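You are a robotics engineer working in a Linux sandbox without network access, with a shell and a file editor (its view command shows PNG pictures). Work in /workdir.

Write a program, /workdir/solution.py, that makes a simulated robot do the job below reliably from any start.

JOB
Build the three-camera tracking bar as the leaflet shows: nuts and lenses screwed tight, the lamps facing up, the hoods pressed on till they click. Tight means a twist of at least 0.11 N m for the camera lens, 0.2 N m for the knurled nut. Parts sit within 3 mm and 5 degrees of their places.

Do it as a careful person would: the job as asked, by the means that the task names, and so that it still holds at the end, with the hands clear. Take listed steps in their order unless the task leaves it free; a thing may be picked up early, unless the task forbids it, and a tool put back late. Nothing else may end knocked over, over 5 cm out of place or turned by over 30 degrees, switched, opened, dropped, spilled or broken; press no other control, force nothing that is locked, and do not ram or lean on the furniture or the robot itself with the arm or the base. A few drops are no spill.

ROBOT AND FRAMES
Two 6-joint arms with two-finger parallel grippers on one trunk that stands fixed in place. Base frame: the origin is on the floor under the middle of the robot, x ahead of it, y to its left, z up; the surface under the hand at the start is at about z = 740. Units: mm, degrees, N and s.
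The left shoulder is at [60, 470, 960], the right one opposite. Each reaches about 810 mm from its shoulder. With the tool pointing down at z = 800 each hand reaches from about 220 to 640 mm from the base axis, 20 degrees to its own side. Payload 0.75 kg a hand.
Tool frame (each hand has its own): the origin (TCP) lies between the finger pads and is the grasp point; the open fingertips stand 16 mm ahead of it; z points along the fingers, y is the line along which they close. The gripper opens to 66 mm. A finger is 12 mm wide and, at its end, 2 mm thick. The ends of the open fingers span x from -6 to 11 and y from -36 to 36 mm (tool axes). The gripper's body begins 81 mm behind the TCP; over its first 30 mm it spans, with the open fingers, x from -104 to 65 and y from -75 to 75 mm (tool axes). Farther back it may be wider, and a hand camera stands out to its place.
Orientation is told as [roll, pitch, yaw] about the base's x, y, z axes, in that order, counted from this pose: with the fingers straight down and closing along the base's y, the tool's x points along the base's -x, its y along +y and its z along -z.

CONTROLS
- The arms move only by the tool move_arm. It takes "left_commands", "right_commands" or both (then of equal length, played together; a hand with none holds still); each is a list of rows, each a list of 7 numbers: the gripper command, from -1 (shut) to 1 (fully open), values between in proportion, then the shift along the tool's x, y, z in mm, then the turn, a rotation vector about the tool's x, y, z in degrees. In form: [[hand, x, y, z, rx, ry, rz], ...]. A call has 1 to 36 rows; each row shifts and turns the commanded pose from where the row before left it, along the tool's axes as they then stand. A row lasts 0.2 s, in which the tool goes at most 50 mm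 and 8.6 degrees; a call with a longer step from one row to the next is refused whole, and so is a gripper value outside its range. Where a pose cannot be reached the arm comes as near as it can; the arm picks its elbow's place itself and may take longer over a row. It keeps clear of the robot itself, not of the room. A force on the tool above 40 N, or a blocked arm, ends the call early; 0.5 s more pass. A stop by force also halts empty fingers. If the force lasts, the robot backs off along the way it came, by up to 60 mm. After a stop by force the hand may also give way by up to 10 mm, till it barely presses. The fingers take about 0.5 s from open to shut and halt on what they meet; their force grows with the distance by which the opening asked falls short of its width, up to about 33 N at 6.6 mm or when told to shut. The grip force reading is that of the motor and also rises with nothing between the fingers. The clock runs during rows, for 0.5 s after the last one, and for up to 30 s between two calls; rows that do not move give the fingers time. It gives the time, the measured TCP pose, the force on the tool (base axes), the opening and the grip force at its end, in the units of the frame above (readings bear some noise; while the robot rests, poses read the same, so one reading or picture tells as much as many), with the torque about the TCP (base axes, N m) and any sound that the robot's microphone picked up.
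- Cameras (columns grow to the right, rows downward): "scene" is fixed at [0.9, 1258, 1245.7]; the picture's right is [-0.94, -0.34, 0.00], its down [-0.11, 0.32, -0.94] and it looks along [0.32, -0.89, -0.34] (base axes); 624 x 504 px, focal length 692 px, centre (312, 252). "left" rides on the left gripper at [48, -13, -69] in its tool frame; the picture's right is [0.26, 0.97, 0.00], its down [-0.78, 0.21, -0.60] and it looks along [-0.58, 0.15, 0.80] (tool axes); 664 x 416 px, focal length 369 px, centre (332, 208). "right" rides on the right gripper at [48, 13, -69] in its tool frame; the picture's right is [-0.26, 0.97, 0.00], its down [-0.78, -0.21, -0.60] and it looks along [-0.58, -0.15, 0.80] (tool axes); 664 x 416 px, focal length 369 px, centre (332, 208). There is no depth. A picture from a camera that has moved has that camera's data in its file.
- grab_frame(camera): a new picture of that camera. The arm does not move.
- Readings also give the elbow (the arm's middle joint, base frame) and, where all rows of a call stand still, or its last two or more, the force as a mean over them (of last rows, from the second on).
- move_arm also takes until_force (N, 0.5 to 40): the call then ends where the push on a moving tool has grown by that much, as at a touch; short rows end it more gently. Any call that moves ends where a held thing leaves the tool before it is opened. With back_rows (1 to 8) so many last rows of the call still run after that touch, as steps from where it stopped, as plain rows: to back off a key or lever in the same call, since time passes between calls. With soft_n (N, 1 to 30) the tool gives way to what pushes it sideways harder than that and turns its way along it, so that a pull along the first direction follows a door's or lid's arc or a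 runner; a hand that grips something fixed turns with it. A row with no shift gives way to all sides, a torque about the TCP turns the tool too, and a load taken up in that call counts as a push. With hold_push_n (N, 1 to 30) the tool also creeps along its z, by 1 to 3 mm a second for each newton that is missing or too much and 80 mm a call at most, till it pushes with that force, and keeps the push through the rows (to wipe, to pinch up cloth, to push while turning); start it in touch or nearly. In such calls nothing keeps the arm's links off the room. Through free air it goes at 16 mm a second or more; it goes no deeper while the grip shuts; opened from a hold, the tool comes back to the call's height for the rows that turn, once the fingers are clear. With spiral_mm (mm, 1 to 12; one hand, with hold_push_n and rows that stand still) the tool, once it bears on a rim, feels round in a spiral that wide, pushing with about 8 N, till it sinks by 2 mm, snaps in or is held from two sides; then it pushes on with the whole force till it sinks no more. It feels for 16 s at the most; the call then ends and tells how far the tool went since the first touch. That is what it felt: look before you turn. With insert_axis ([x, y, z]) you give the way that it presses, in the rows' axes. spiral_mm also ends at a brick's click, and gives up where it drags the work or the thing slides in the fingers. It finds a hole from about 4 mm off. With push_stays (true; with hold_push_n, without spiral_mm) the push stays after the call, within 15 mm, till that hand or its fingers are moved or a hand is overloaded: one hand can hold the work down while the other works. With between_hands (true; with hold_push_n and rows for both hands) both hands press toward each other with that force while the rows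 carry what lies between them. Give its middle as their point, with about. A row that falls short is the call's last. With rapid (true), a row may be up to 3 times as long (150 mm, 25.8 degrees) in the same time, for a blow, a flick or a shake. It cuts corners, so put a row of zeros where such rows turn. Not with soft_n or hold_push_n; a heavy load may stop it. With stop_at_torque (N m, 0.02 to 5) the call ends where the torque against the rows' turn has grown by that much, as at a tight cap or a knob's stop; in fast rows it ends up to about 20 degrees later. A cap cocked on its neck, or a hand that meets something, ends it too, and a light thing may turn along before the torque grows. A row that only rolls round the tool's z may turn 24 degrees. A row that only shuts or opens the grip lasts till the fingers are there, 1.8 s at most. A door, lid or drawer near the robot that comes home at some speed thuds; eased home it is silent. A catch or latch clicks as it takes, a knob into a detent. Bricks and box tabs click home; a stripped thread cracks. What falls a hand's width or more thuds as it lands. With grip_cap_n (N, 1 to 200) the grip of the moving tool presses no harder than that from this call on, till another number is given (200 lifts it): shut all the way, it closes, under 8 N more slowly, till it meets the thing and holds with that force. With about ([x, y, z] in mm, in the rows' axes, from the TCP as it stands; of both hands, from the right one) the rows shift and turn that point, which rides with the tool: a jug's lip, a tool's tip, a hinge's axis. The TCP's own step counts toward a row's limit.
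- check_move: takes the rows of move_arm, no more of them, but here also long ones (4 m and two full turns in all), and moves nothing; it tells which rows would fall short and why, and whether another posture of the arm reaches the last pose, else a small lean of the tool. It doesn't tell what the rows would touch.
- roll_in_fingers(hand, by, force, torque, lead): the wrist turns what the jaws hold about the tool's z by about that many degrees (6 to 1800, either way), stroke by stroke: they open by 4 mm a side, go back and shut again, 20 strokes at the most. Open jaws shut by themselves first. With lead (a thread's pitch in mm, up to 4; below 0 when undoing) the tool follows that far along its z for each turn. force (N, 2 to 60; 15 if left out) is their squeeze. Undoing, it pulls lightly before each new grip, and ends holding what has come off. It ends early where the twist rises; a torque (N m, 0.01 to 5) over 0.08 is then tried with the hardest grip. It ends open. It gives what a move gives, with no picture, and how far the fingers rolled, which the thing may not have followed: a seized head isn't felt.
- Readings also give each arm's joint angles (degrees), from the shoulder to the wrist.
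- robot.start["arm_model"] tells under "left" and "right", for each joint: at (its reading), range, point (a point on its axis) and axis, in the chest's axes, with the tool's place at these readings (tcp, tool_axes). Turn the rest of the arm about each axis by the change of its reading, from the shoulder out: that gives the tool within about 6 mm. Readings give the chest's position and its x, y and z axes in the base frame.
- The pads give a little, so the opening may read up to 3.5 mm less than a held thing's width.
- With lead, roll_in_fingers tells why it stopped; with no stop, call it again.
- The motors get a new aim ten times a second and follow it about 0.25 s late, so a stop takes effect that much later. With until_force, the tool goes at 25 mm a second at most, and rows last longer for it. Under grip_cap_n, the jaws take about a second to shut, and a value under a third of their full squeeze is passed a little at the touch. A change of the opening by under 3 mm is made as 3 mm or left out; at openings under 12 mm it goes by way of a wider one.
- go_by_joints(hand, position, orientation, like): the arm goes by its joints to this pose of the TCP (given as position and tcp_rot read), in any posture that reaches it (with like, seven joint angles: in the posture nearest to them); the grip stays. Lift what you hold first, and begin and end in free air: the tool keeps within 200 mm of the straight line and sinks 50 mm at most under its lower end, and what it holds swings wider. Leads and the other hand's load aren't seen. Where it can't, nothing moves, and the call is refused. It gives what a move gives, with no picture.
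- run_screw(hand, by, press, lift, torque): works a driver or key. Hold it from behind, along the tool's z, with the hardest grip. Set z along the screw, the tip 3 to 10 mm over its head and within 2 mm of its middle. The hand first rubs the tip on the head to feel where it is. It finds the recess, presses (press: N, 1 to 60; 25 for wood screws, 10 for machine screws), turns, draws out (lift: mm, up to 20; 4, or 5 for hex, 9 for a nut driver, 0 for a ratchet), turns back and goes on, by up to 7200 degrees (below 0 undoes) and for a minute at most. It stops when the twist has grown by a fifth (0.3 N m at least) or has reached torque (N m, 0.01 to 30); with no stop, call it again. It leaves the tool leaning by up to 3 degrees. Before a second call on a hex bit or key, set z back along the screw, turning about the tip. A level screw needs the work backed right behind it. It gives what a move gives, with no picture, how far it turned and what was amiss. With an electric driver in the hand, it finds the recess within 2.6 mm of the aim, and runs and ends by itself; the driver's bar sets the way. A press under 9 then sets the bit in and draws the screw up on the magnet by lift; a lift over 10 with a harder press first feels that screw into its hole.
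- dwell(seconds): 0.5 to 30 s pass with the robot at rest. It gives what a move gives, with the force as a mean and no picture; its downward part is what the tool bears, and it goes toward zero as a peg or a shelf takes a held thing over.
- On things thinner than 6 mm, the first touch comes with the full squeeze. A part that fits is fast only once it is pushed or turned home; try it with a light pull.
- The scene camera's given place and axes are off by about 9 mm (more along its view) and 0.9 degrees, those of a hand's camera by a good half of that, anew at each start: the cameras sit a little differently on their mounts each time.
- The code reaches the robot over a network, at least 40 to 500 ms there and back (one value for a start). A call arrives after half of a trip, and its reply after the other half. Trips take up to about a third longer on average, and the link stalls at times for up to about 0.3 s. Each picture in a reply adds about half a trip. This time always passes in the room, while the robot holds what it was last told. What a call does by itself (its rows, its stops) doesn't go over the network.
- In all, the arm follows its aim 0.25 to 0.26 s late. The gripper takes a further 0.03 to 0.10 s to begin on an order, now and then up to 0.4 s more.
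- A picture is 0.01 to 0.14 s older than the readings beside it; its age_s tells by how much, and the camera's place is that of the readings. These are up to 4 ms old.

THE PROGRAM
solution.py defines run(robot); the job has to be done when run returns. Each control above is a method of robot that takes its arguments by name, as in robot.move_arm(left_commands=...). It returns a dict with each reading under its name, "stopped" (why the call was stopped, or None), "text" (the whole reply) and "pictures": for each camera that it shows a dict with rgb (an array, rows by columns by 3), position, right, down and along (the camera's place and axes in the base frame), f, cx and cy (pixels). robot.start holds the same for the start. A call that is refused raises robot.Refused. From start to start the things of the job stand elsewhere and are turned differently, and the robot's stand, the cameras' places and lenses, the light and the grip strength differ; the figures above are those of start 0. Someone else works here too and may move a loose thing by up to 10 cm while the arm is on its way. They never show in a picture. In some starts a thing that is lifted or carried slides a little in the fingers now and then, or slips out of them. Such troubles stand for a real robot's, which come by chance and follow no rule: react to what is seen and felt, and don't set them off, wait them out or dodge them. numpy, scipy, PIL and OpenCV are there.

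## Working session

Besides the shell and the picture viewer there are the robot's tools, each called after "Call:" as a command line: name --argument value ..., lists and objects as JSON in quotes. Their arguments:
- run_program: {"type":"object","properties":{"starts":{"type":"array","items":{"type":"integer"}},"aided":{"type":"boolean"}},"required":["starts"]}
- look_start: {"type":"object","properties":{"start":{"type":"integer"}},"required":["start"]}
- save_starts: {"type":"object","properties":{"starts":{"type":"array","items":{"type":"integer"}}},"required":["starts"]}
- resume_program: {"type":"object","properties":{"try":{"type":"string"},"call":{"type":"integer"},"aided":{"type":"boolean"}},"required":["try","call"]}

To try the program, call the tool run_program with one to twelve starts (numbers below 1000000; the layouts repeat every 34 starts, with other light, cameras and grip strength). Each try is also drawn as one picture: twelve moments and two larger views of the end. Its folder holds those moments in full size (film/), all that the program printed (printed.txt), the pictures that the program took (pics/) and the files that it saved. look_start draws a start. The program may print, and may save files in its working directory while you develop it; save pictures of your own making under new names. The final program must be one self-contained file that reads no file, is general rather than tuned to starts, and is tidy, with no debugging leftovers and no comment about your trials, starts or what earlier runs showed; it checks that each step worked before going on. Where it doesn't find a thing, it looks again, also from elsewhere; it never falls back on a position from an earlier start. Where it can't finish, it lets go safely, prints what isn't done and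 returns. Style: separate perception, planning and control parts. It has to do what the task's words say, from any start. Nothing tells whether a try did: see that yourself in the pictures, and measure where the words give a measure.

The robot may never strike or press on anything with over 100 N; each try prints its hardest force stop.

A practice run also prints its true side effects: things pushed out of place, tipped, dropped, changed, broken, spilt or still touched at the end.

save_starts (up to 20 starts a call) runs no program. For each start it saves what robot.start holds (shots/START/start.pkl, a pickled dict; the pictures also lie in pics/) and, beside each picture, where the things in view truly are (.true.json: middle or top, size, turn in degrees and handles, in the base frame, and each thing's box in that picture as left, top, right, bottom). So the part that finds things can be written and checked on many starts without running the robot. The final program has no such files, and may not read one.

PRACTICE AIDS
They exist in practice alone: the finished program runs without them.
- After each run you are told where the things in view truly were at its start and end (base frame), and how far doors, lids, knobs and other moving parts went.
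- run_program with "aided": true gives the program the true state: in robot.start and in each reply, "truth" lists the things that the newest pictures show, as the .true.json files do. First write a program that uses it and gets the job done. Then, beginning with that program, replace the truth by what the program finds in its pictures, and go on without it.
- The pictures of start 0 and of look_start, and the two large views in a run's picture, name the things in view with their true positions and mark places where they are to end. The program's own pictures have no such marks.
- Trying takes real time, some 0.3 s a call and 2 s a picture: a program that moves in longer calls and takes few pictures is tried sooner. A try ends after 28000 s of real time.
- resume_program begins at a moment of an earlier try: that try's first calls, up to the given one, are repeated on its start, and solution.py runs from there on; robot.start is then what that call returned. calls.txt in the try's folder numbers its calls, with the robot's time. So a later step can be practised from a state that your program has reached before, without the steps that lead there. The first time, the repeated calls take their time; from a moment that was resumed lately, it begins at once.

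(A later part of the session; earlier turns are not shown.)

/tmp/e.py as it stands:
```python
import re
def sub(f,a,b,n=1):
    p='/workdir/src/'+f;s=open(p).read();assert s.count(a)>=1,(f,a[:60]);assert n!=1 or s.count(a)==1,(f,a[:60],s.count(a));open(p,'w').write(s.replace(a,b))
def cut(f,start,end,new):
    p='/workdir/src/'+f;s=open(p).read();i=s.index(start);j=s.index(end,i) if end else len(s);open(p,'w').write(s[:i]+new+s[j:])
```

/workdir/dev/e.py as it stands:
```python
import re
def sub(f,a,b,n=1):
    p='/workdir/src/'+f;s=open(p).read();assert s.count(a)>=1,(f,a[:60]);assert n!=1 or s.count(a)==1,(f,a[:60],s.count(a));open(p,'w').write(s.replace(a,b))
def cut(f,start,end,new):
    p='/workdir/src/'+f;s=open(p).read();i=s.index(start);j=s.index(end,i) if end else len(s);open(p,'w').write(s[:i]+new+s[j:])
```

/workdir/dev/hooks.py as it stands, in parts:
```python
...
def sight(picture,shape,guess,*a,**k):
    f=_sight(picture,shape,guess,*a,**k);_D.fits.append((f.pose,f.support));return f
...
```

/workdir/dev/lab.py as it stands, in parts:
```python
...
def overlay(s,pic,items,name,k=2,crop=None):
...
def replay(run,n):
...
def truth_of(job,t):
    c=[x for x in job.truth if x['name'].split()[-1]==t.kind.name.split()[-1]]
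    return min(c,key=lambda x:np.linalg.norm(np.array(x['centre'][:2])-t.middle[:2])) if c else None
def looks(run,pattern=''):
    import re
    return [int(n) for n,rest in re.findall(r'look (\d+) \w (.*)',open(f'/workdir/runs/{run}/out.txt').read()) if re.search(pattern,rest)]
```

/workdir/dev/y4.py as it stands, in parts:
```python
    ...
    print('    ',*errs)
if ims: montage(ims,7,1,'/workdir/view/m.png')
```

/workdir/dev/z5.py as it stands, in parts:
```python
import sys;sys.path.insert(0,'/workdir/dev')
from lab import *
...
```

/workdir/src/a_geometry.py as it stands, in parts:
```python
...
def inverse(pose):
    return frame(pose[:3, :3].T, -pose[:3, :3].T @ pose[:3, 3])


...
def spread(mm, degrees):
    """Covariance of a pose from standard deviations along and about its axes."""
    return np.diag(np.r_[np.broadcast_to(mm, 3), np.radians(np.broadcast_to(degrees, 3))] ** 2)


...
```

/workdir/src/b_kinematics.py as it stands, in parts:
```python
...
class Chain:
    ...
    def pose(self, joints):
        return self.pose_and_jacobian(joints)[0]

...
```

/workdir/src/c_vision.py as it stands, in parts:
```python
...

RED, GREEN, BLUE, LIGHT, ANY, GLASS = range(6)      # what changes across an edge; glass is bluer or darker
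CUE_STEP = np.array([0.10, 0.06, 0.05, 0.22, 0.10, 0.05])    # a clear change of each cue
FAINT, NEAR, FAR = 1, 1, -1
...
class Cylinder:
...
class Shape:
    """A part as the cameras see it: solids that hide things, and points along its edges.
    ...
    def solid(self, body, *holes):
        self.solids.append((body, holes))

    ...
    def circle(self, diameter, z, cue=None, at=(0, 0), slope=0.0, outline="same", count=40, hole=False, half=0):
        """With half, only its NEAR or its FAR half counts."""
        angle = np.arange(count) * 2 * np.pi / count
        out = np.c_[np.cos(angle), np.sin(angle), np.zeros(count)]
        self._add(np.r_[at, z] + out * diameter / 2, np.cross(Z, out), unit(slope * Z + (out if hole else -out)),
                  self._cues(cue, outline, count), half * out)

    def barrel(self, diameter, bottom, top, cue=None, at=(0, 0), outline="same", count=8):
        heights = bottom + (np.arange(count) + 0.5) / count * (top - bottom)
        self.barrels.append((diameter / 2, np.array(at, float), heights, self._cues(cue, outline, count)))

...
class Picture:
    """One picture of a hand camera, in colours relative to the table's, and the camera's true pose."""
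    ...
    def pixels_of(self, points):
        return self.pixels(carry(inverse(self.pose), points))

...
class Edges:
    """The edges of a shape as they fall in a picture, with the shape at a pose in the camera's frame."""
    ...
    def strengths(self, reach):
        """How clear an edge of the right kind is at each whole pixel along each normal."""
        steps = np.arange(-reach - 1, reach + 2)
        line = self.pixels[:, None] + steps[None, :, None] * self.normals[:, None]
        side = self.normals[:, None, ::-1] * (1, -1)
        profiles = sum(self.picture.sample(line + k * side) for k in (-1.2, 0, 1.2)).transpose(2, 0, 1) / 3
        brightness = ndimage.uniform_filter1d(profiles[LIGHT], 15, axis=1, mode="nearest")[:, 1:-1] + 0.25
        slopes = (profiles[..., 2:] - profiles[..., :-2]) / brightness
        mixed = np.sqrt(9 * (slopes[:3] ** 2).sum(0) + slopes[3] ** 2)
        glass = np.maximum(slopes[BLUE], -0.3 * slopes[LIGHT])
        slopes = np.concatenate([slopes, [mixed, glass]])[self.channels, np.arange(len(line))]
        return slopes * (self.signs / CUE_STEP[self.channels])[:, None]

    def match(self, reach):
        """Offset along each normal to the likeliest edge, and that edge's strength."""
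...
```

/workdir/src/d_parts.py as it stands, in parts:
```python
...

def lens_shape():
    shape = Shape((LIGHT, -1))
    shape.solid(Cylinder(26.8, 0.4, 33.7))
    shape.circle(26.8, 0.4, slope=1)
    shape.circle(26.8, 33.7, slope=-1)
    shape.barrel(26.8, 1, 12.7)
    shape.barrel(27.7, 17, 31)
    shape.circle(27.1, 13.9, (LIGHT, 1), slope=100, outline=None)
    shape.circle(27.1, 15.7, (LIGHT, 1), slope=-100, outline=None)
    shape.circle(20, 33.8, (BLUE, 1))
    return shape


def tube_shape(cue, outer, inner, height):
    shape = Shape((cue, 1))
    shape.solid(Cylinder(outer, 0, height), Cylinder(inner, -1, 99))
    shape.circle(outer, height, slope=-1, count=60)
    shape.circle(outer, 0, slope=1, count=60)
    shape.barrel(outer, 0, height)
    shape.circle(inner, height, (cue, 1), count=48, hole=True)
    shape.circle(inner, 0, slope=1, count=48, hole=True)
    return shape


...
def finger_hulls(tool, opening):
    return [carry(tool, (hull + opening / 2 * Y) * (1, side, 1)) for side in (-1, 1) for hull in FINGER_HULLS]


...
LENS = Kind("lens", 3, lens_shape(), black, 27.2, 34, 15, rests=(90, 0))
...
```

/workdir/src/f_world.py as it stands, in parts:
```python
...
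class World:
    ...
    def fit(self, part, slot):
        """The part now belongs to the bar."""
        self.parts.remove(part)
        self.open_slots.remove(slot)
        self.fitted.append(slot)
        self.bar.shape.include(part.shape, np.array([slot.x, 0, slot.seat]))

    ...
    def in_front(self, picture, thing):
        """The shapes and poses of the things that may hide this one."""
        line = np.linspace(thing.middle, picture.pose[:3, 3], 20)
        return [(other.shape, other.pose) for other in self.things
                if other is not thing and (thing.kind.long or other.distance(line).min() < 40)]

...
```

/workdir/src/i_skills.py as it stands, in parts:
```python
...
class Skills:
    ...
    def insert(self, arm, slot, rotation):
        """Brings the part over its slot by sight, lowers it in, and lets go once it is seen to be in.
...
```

```bash
cd /workdir && cat > dev/k2.py <<'E'
from lab import *
runs=[f'033_start{s}' for s in (0,3,12,22,7,17)]
ims=[]
for run in runs:
    ns=looks(run,r'chassis.*; lens')
    for n in (ns[1],ns[-1]):
        job,arm,needed,s,err,fits=replay(run,n)
        part=needed[-1];pic=Picture(s,arm.pose@arm.calibration.mount)
        c=pic.pixels_of(part.middle).round().astype(int);x=max(0,c[0]-90);y=max(0,c[1]-100)
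        crop=lambda a:a[y:y+200,x:x+180]
        rgb=crop((255*(pic.colour[...,::-1]*1.3).clip(0,1)**.8).astype('uint8'))
        blue=cv2.cvtColor(crop(((pic.tints[BLUE]+.03)*1400).clip(0,255).astype('uint8')),8)
        red=cv2.cvtColor(crop(((pic.tints[GREEN]+.1)*1600).clip(0,255).astype('uint8')),8)
        ims.append(np.vstack([rgb,blue,red]))
cv2.imwrite('/workdir/view/m.png',cv2.resize(np.hstack(ims),None,fx=.9,fy=.9))
E
cd dev && python k2.py
```

```text
(no output)
```

View /workdir/view/m.png

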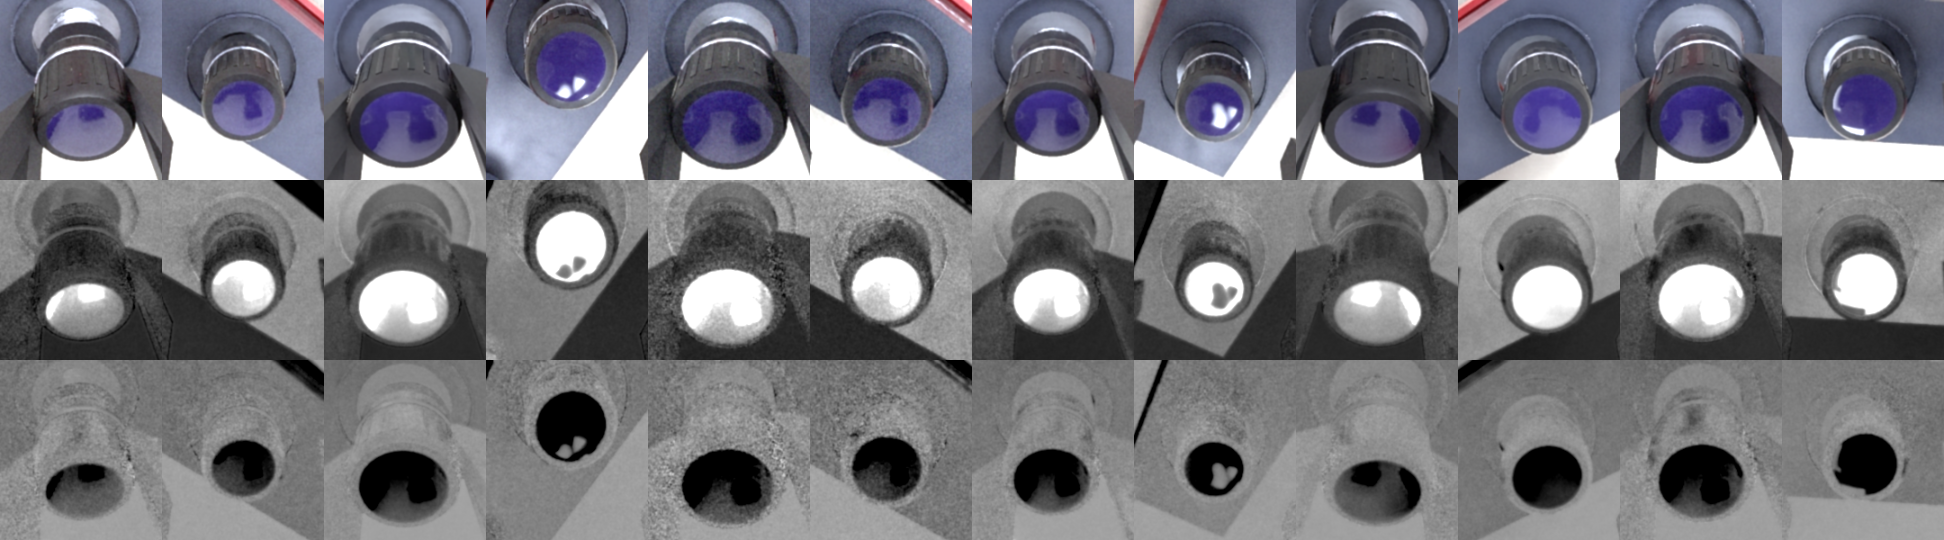

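```bash
cd /workdir && cat dev/z5.py; cat > dev/k3.py <<'E'
from lab import *
import re
pat=sys.argv[1];runs=sys.argv[2:]
rows=[]
for run in runs:
    for n in looks(run,pat):
        job,arm,needed,s,err,fits=replay(run,n)
        if not needed: continue
        part=needed[-1];bar=job.world.bar;T=truth_of(job,part);B=truth_of(job,bar)
        held=job.skills.holder is not None
        if err or part.fit is None and not held: print(run,n,'ERR',err,[round(f.support,2) for f in fits][:12]);continue
        f=next((f for f in fits if f.pose is part.pose),None)
        if T is None or B is None or f is None: continue
        d=(part.middle-bar.pose[:3,3])-(np.array(T['centre'])-[*B['centre'][:2],740])
        e=bar.pose[:3,:3].T@d
        rows.append((held,f.support,*e,part.tilt-T['tilt'],bar.fit.support if bar.fit else 0,bar.pose[2,3]-740))
        if f.support<.75 or abs(e).max()>2.5: print(run,n,'held' if held else '',np.array(rows[-1][1:]).round(2).tolist())
r=np.array(rows)
for h in (0,1):
    q=r[r[:,0]==h][:,1:]
    if len(q): print('held',h,len(q),'mean',q.mean(0).round(2).tolist(),'sd',q.std(0).round(2).tolist(),'min support',q[:,0].min().round(2))
E
cat > /tmp/p.py <<'E'
import sys;sys.path.insert(0,'/workdir/dev')
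from e import *
sub('c_vision.py','''RED, GREEN, BLUE, LIGHT, ANY, GLASS = range(6)      # what changes across an edge; glass is bluer or darker
CUE_STEP = np.array([0.10, 0.06, 0.05, 0.22, 0.10, 0.05])    # a clear change of each cue''','''# What changes across an edge. Glass is bluer or darker than what is around it, black less blue or darker.
RED, GREEN, BLUE, LIGHT, ANY, GLASS, BLACK = range(7)
CUE_STEP = np.array([0.10, 0.06, 0.05, 0.22, 0.10, 0.05, 0.05])    # a clear change of each cue''')
sub('c_vision.py','''        glass = np.maximum(slopes[BLUE], -0.3 * slopes[LIGHT])
        slopes = np.concatenate([slopes, [mixed, glass]])''','''        glass, black = np.maximum([slopes[BLUE], -slopes[BLUE]], -0.3 * slopes[LIGHT])
        slopes = np.concatenate([slopes, [mixed, glass, black]])''')
cut('d_parts.py','def lens_shape','def tube_shape','''def lens_shape():
    shape, foot = Shape((BLACK, 1)), (BLACK, 1, FAINT)
    shape.solid(Cylinder(26.8, 0.4, 33.7))
    shape.circle(26.8, 0.4, slope=1, outline=foot)
    shape.circle(26.8, 33.7, slope=-1)
    shape.barrel(26.8, 1, 12.7, outline=foot)
    shape.barrel(27.7, 17, 31)
    shape.circle(27.1, 13.9, (LIGHT, 1), slope=100, outline=None)
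    shape.circle(27.1, 15.7, (LIGHT, 1), slope=-100, outline=None)
    shape.circle(20, 33.8, (BLUE, 1))
    return shape


''')
E
python /tmp/p.py; cd dev; time python k3.py 'chassis.*; lens' 033_start{0,3,12,22,7,17}
```

```text
import sys;sys.path.insert(0,'/workdir/dev')
from lab import *
pat=sys.argv[1];step=int(sys.argv[2])
for run in sys.argv[3:]:
    for n in looks(run,pat)[::step]:
        job,arm,needed,s,err,fits=replay(run,n);b=job.world.bar;o=''
        for t in needed:
            f=getattr(t,'fit',None);o+=f' {t.kind.name} '+(f'{f.support:.2f}/{f.count:.0f}' if f else 'X')
            if t.pose is not None and t is not b and b in needed and b.pose is not None:
                r=inverse(b.pose)@t.pose;T,B=truth_of(job,t),truth_of(job,b)
                if T and B: d=b.pose[:2,:2].T@(np.array(T['centre'])-B['centre'])[:2];o+=f" err {r[:3,3]-np.r_[d,T['foot_top_z'][0]-740]} z{r[2,3]:.0f}"
        print(run[4:],n,o,err or '')
033_start0 429  [0.74, 0.01, 2.3, 2.52, 0.13, 0.99, -0.33]
033_start0 431  [0.7, -0.74, 0.88, -0.45, 0.15, 0.95, 0.73]
033_start0 437  [0.7, -0.69, 0.66, -0.93, 0.16, 0.95, 0.98]
033_start0 441  [0.72, -0.75, 0.8, -0.52, 0.14, 0.96, 0.88]
033_start3 507  [0.74, -0.37, -0.52, 1.22, 0.27, 0.9, -0.38]
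033_start3 566  [0.74, 0.25, -1.84, 0.22, 0.14, 0.98, 0.1]
033_start3 608  [0.74, -0.52, 1.89, 0.58, 0.19, 0.96, -0.05]
033_start3 724  [0.73, -0.65, 0.32, 1.07, 0.24, 0.99, 0.34]
033_start12 491 held [0.75, -0.1, 2.58, 1.88, 1.11, 0.98, -1.36]
033_start12 495  [0.74, -0.44, 1.76, 0.43, 0.22, 0.93, -0.34]
033_start12 497  [0.75, -1.34, 1.38, -0.59, 0.26, 0.97, 0.85]
033_start12 557  [0.73, -0.95, -1.5, 2.02, 0.09, 0.95, -1.05]
033_start12 603  [0.73, 0.11, 1.51, 0.58, 0.21, 0.94, -0.17]
033_start12 605  [0.67, -1.32, 0.48, -0.5, 0.22, 0.95, 0.91]
033_start12 611  [0.66, -0.84, 0.32, -1.71, 0.2, 0.97, 1.84]
033_start22 433  [0.73, -0.32, 0.92, 0.08, 0.25, 0.99, -0.01]
033_start22 534  [0.73, 0.59, 0.29, 1.18, 0.21, 0.96, -0.13]
033_start22 536  [0.7, -0.32, -0.1, 0.43, 0.25, 0.97, 0.27]
033_start22 568  [0.7, -0.23, -0.38, -0.06, 0.28, 0.98, 0.54]
033_start22 574  [0.69, -0.21, -0.48, -0.29, 0.28, 0.97, 0.49]
033_start22 580  [0.72, -0.14, -0.44, -0.32, 0.33, 0.98, 0.58]
033_start22 673 held [0.75, -1.14, -0.1, 0.51, -0.45, 0.89, -0.12]
033_start22 677  [0.7, -0.33, -0.25, -0.5, 0.17, 0.94, 0.65]
033_start22 685  [0.72, 0.26, 0.06, -0.71, 0.24, 0.95, 0.79]
033_start22 743  [0.84, -2.58, -0.82, 1.84, 0.21, 0.89, -0.51]
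033_start22 745  [0.69, 0.01, 0.25, -0.37, 0.2, 0.95, 0.55]
033_start22 780  [0.69, -2.42, -1.13, 0.88, 0.19, 0.88, -0.38]
033_start7 488  [0.74, 0.81, 1.22, 1.3, 0.26, 0.97, -0.66]
033_start7 490  [0.72, 1.11, 1.03, 2.17, 0.26, 0.94, -1.19]
033_start7 496  [0.75, 0.57, 0.84, 2.14, 0.21, 0.91, -1.72]
033_start7 502  [0.7, 0.73, 0.95, 2.19, 0.24, 0.91, -1.67]
033_start7 508  [0.73, 1.14, 0.87, 1.91, 0.22, 0.94, -1.4]
033_start17 495  [0.74, -0.48, 1.5, 1.12, 0.24, 0.96, -0.97]
033_start17 497  [0.74, -0.7, 1.22, 1.02, 0.24, 1.0, -1.06]
033_start17 554  [0.78, -0.53, -2.07, 2.61, 0.13, 0.97, -1.23]
033_start17 584 held [0.74, -0.79, 0.22, 0.58, 0.86, 0.97, 0.06]
033_start17 586 held [0.74, -0.19, -0.1, 0.24, -0.66, 0.97, 0.04]
033_start17 592 held [0.75, -0.53, 0.09, 0.62, 0.95, 0.98, -0.07]
033_start17 598  [0.72, -1.75, -0.23, 0.87, 0.27, 0.97, 0.21]
held 0 44 mean [0.73, -0.31, 0.22, 0.68, 0.21, 0.96, -0.06] sd [0.03, 0.78, 1.12, 1.01, 0.06, 0.03, 0.8] min support 0.66
held 1 37 mean [0.79, -0.21, 0.88, 0.76, 0.11, 0.97, -0.23] sd [0.02, 0.5, 0.92, 0.57, 0.93, 0.03, 0.62] min support 0.74
real	0m47.631s
user	0m46.899s
sys	0m0.624s
```

```bash
cd /workdir && cat > dev/k4.py <<'E'
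from lab import *
ims=[]
for a in sys.argv[1:]:
    run,n=a.split(':');job,arm,needed,s,err,fits=replay(run,int(n))
    part=needed[-1] if needed else arm.load;pic=Picture(s,arm.pose@arm.calibration.mount,finger_hulls(arm.pose,arm.opening))
    c=pic.pixels_of(part.middle).round().astype(int);x=max(0,c[0]-80);y=max(0,c[1]-90)
    s=dict(s,rgb=(255*(pic.colour*1.1).clip(0,1)**.7).astype('uint8'))
    overlay(s,pic,[(part.shape,part.pose,job.world.in_front(pic,part))],'/tmp/o.png',4,(x,y,x+160,y+180));ims.append(cv2.imread('/tmp/o.png'))
cv2.imwrite('/workdir/view/m.png',np.hstack(ims))
E
cd dev; python k4.py 033_start12:611 033_start17:586 033_start22:780
```

```text
(no output)
```

View /workdir/view/m.png

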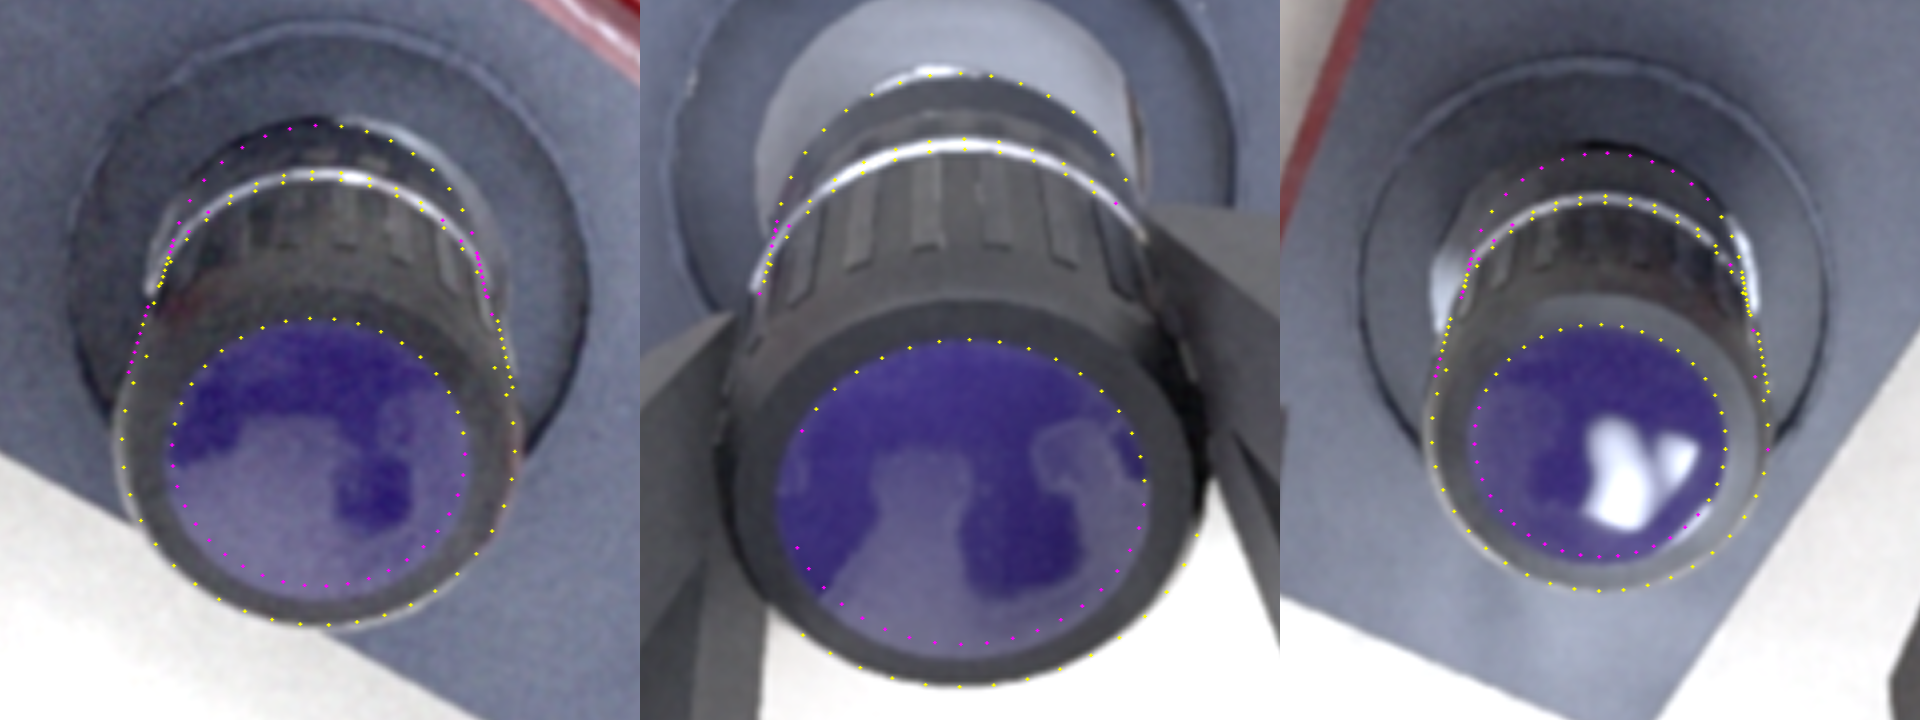

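```bash
cd /workdir && cat > dev/k5.py <<'E'
from lab import *
data=[]
for run in [f'033_start{s}' for s in (0,3,12,22,7,17)]:
    for n in looks(run,r'lens s')[::2]:
        job,arm,needed,s,err,fits=replay(run,n)
        part=needed[-1] if needed else arm.load
        if part is None or part.kind is not LENS or err: continue
        pic=Picture(s,arm.pose@arm.calibration.mount,finger_hulls(arm.pose,arm.opening))
        data.append((pic,part.pose,job.world.in_front(pic,part),part.lying,part is arm.load,part.pose[2,3]>770))
print(len(data))
def shape(p):
    sh, foot = Shape((BLACK, 1)), (BLACK, 1, FAINT)
    sh.solid(Cylinder(p['d'], p['z0'], p['z1']))
    sh.circle(p['d'], p['z0'], slope=1, outline=foot)
    sh.circle(p['dt'], p['z1'], slope=-1)
    sh.barrel(p['d'], 1, 12.7, outline=foot)
    sh.barrel(p['rib'], 17, 31)
    sh.circle(p['db'], p['b0'], (LIGHT, 1), slope=100, outline=None)
    sh.circle(p['db'], p['b1'], (LIGHT, 1), slope=-100, outline=None)
    sh.circle(p['dg'], p['zg'], (BLUE, 1))
    return sh
def score(p,show=False):
    sh=shape(p);r=[]
    for pic,pose,hid,ly,held,up in data:
        f=sight(pic,sh,pose,spread((3,3,2),(2,2,2) if held else (.4,.4,4)),hidden_by=hid,reaches=(5,3,3))
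        e=Edges(pic,sh,inverse(pic.pose)@f.pose,[(a,inverse(pic.pose)@b) for a,b in hid]);o,c=e.match(3)
        r.append((f.support,(np.exp(-(o/1.0)**2)*(2*c).clip(0,1)).mean(),ly,held,up))
    r=np.array(r)
    if show:
        for nm,m in (('lying',r[:,2]>0),('held',r[:,3]>0),('bar',(r[:,3]==0)&(r[:,4]>0)),('table',(r[:,2]+r[:,3]+r[:,4])==0)): print(nm,m.sum(),r[m,:2].mean(0).round(3).tolist(),r[m,0].min().round(2))
    return r[:,1].mean()
p=dict(d=26.8,dt=26.8,z0=.4,z1=33.7,rib=27.7,db=27.1,b0=13.9,b1=15.7,dg=20,zg=33.8)
score(p,1);p.update(dg=20.9,zg=34.3)
best=score(p,1)
for st in (.4,.2):
    for k in p:
        for d in (st,-st):
            ok=False
            while True:
                q=dict(p);q[k]+=d;s=score(q)
                if s>best: best,p,ok=s,q,True
                else: break
            if ok: break
    print({k:round(v,1) for k,v in p.items()},best,flush=True)
score(p,1)
E
cd dev; time python k5.py
```

```text
58
lying 10 [0.84, 0.676] 0.66
held 23 [0.808, 0.631] 0.73
bar 15 [0.744, 0.529] 0.71
table 11 [0.86, 0.651] 0.76
lying 10 [0.821, 0.631] 0.61
held 23 [0.943, 0.774] 0.86
bar 15 [0.852, 0.579] 0.81
table 11 [0.881, 0.685] 0.83
{'d': 26.8, 'dt': 26.4, 'z0': 0.4, 'z1': 33.7, 'rib': 28.1, 'db': 27.5, 'b0': 13.9, 'b1': 15.7, 'dg': 20.9, 'zg': 34.3} 0.718749207089844
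{'d': 27.2, 'dt': 26.4, 'z0': 0.4, 'z1': 33.9, 'rib': 28.3, 'db': 27.7, 'b0': 13.9, 'b1': 15.5, 'dg': 20.9, 'zg': 34.3} 0.7462804781293949
lying 10 [0.88, 0.702] 0.71
held 23 [0.946, 0.809] 0.9
bar 15 [0.883, 0.661] 0.8
table 11 [0.915, 0.764] 0.82
real	0m56.735s
user	0m55.867s
sys	0m0.768s
```

```bash
cd /workdir; wc -l src/* dev/*.py tools/*.py
```

```text
      0 src/__pycache__
    117 src/a_geometry.py
     93 src/b_kinematics.py
    346 src/c_vision.py
    165 src/d_parts.py
    153 src/e_finding.py
    189 src/f_world.py
    476 src/g_plan.py
    252 src/h_arm.py
     14 src/head.txt
    293 src/i_skills.py
    140 src/j_job.py
     16 dev/an1.py
     57 dev/base.py
     37 dev/dv.py
      5 dev/e.py
    120 dev/exp.py
     73 dev/geo.py
     49 dev/geofit.py
     30 dev/gf.py
    138 dev/hooks.py
     12 dev/k1.py
     15 dev/k2.py
     21 dev/k3.py
      9 dev/k4.py
     45 dev/k5.py
     52 dev/lab.py
     10 dev/plot.py
     43 dev/simplan.py
     23 dev/sv.py
     12 dev/t1.py
     15 dev/t2.py
     18 dev/t3.py
     27 dev/t4.py
     14 dev/t5.py
     53 dev/t6.py
      7 dev/t7.py
     13 dev/t8.py
     10 dev/u1.py
     20 dev/u2.py
     12 dev/u3.py
     23 dev/u4.py
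     43 dev/u5.py
     11 dev/v1.py
     25 dev/v2.py
     18 dev/v3.py
     34 dev/v4.py
      6 dev/w1.py
      5 dev/x1.py
     18 dev/x2.py
     17 dev/x3.py
     19 dev/x4.py
     26 dev/x5.py
      5 dev/x6.py
     24 dev/x7.py
     20 dev/x8.py
     13 dev/x9.py
     13 dev/y1.py
      3 dev/y2.py
     19 dev/y3.py
     21 dev/y4.py
     12 dev/z1.py
      5 dev/z2.py
     60 dev/z3.py
     20 dev/z4.py
     12 dev/z5.py
     11 tools/build.py
     30 tools/layouts.py
     16 tools/montage.py
   3723 total
```

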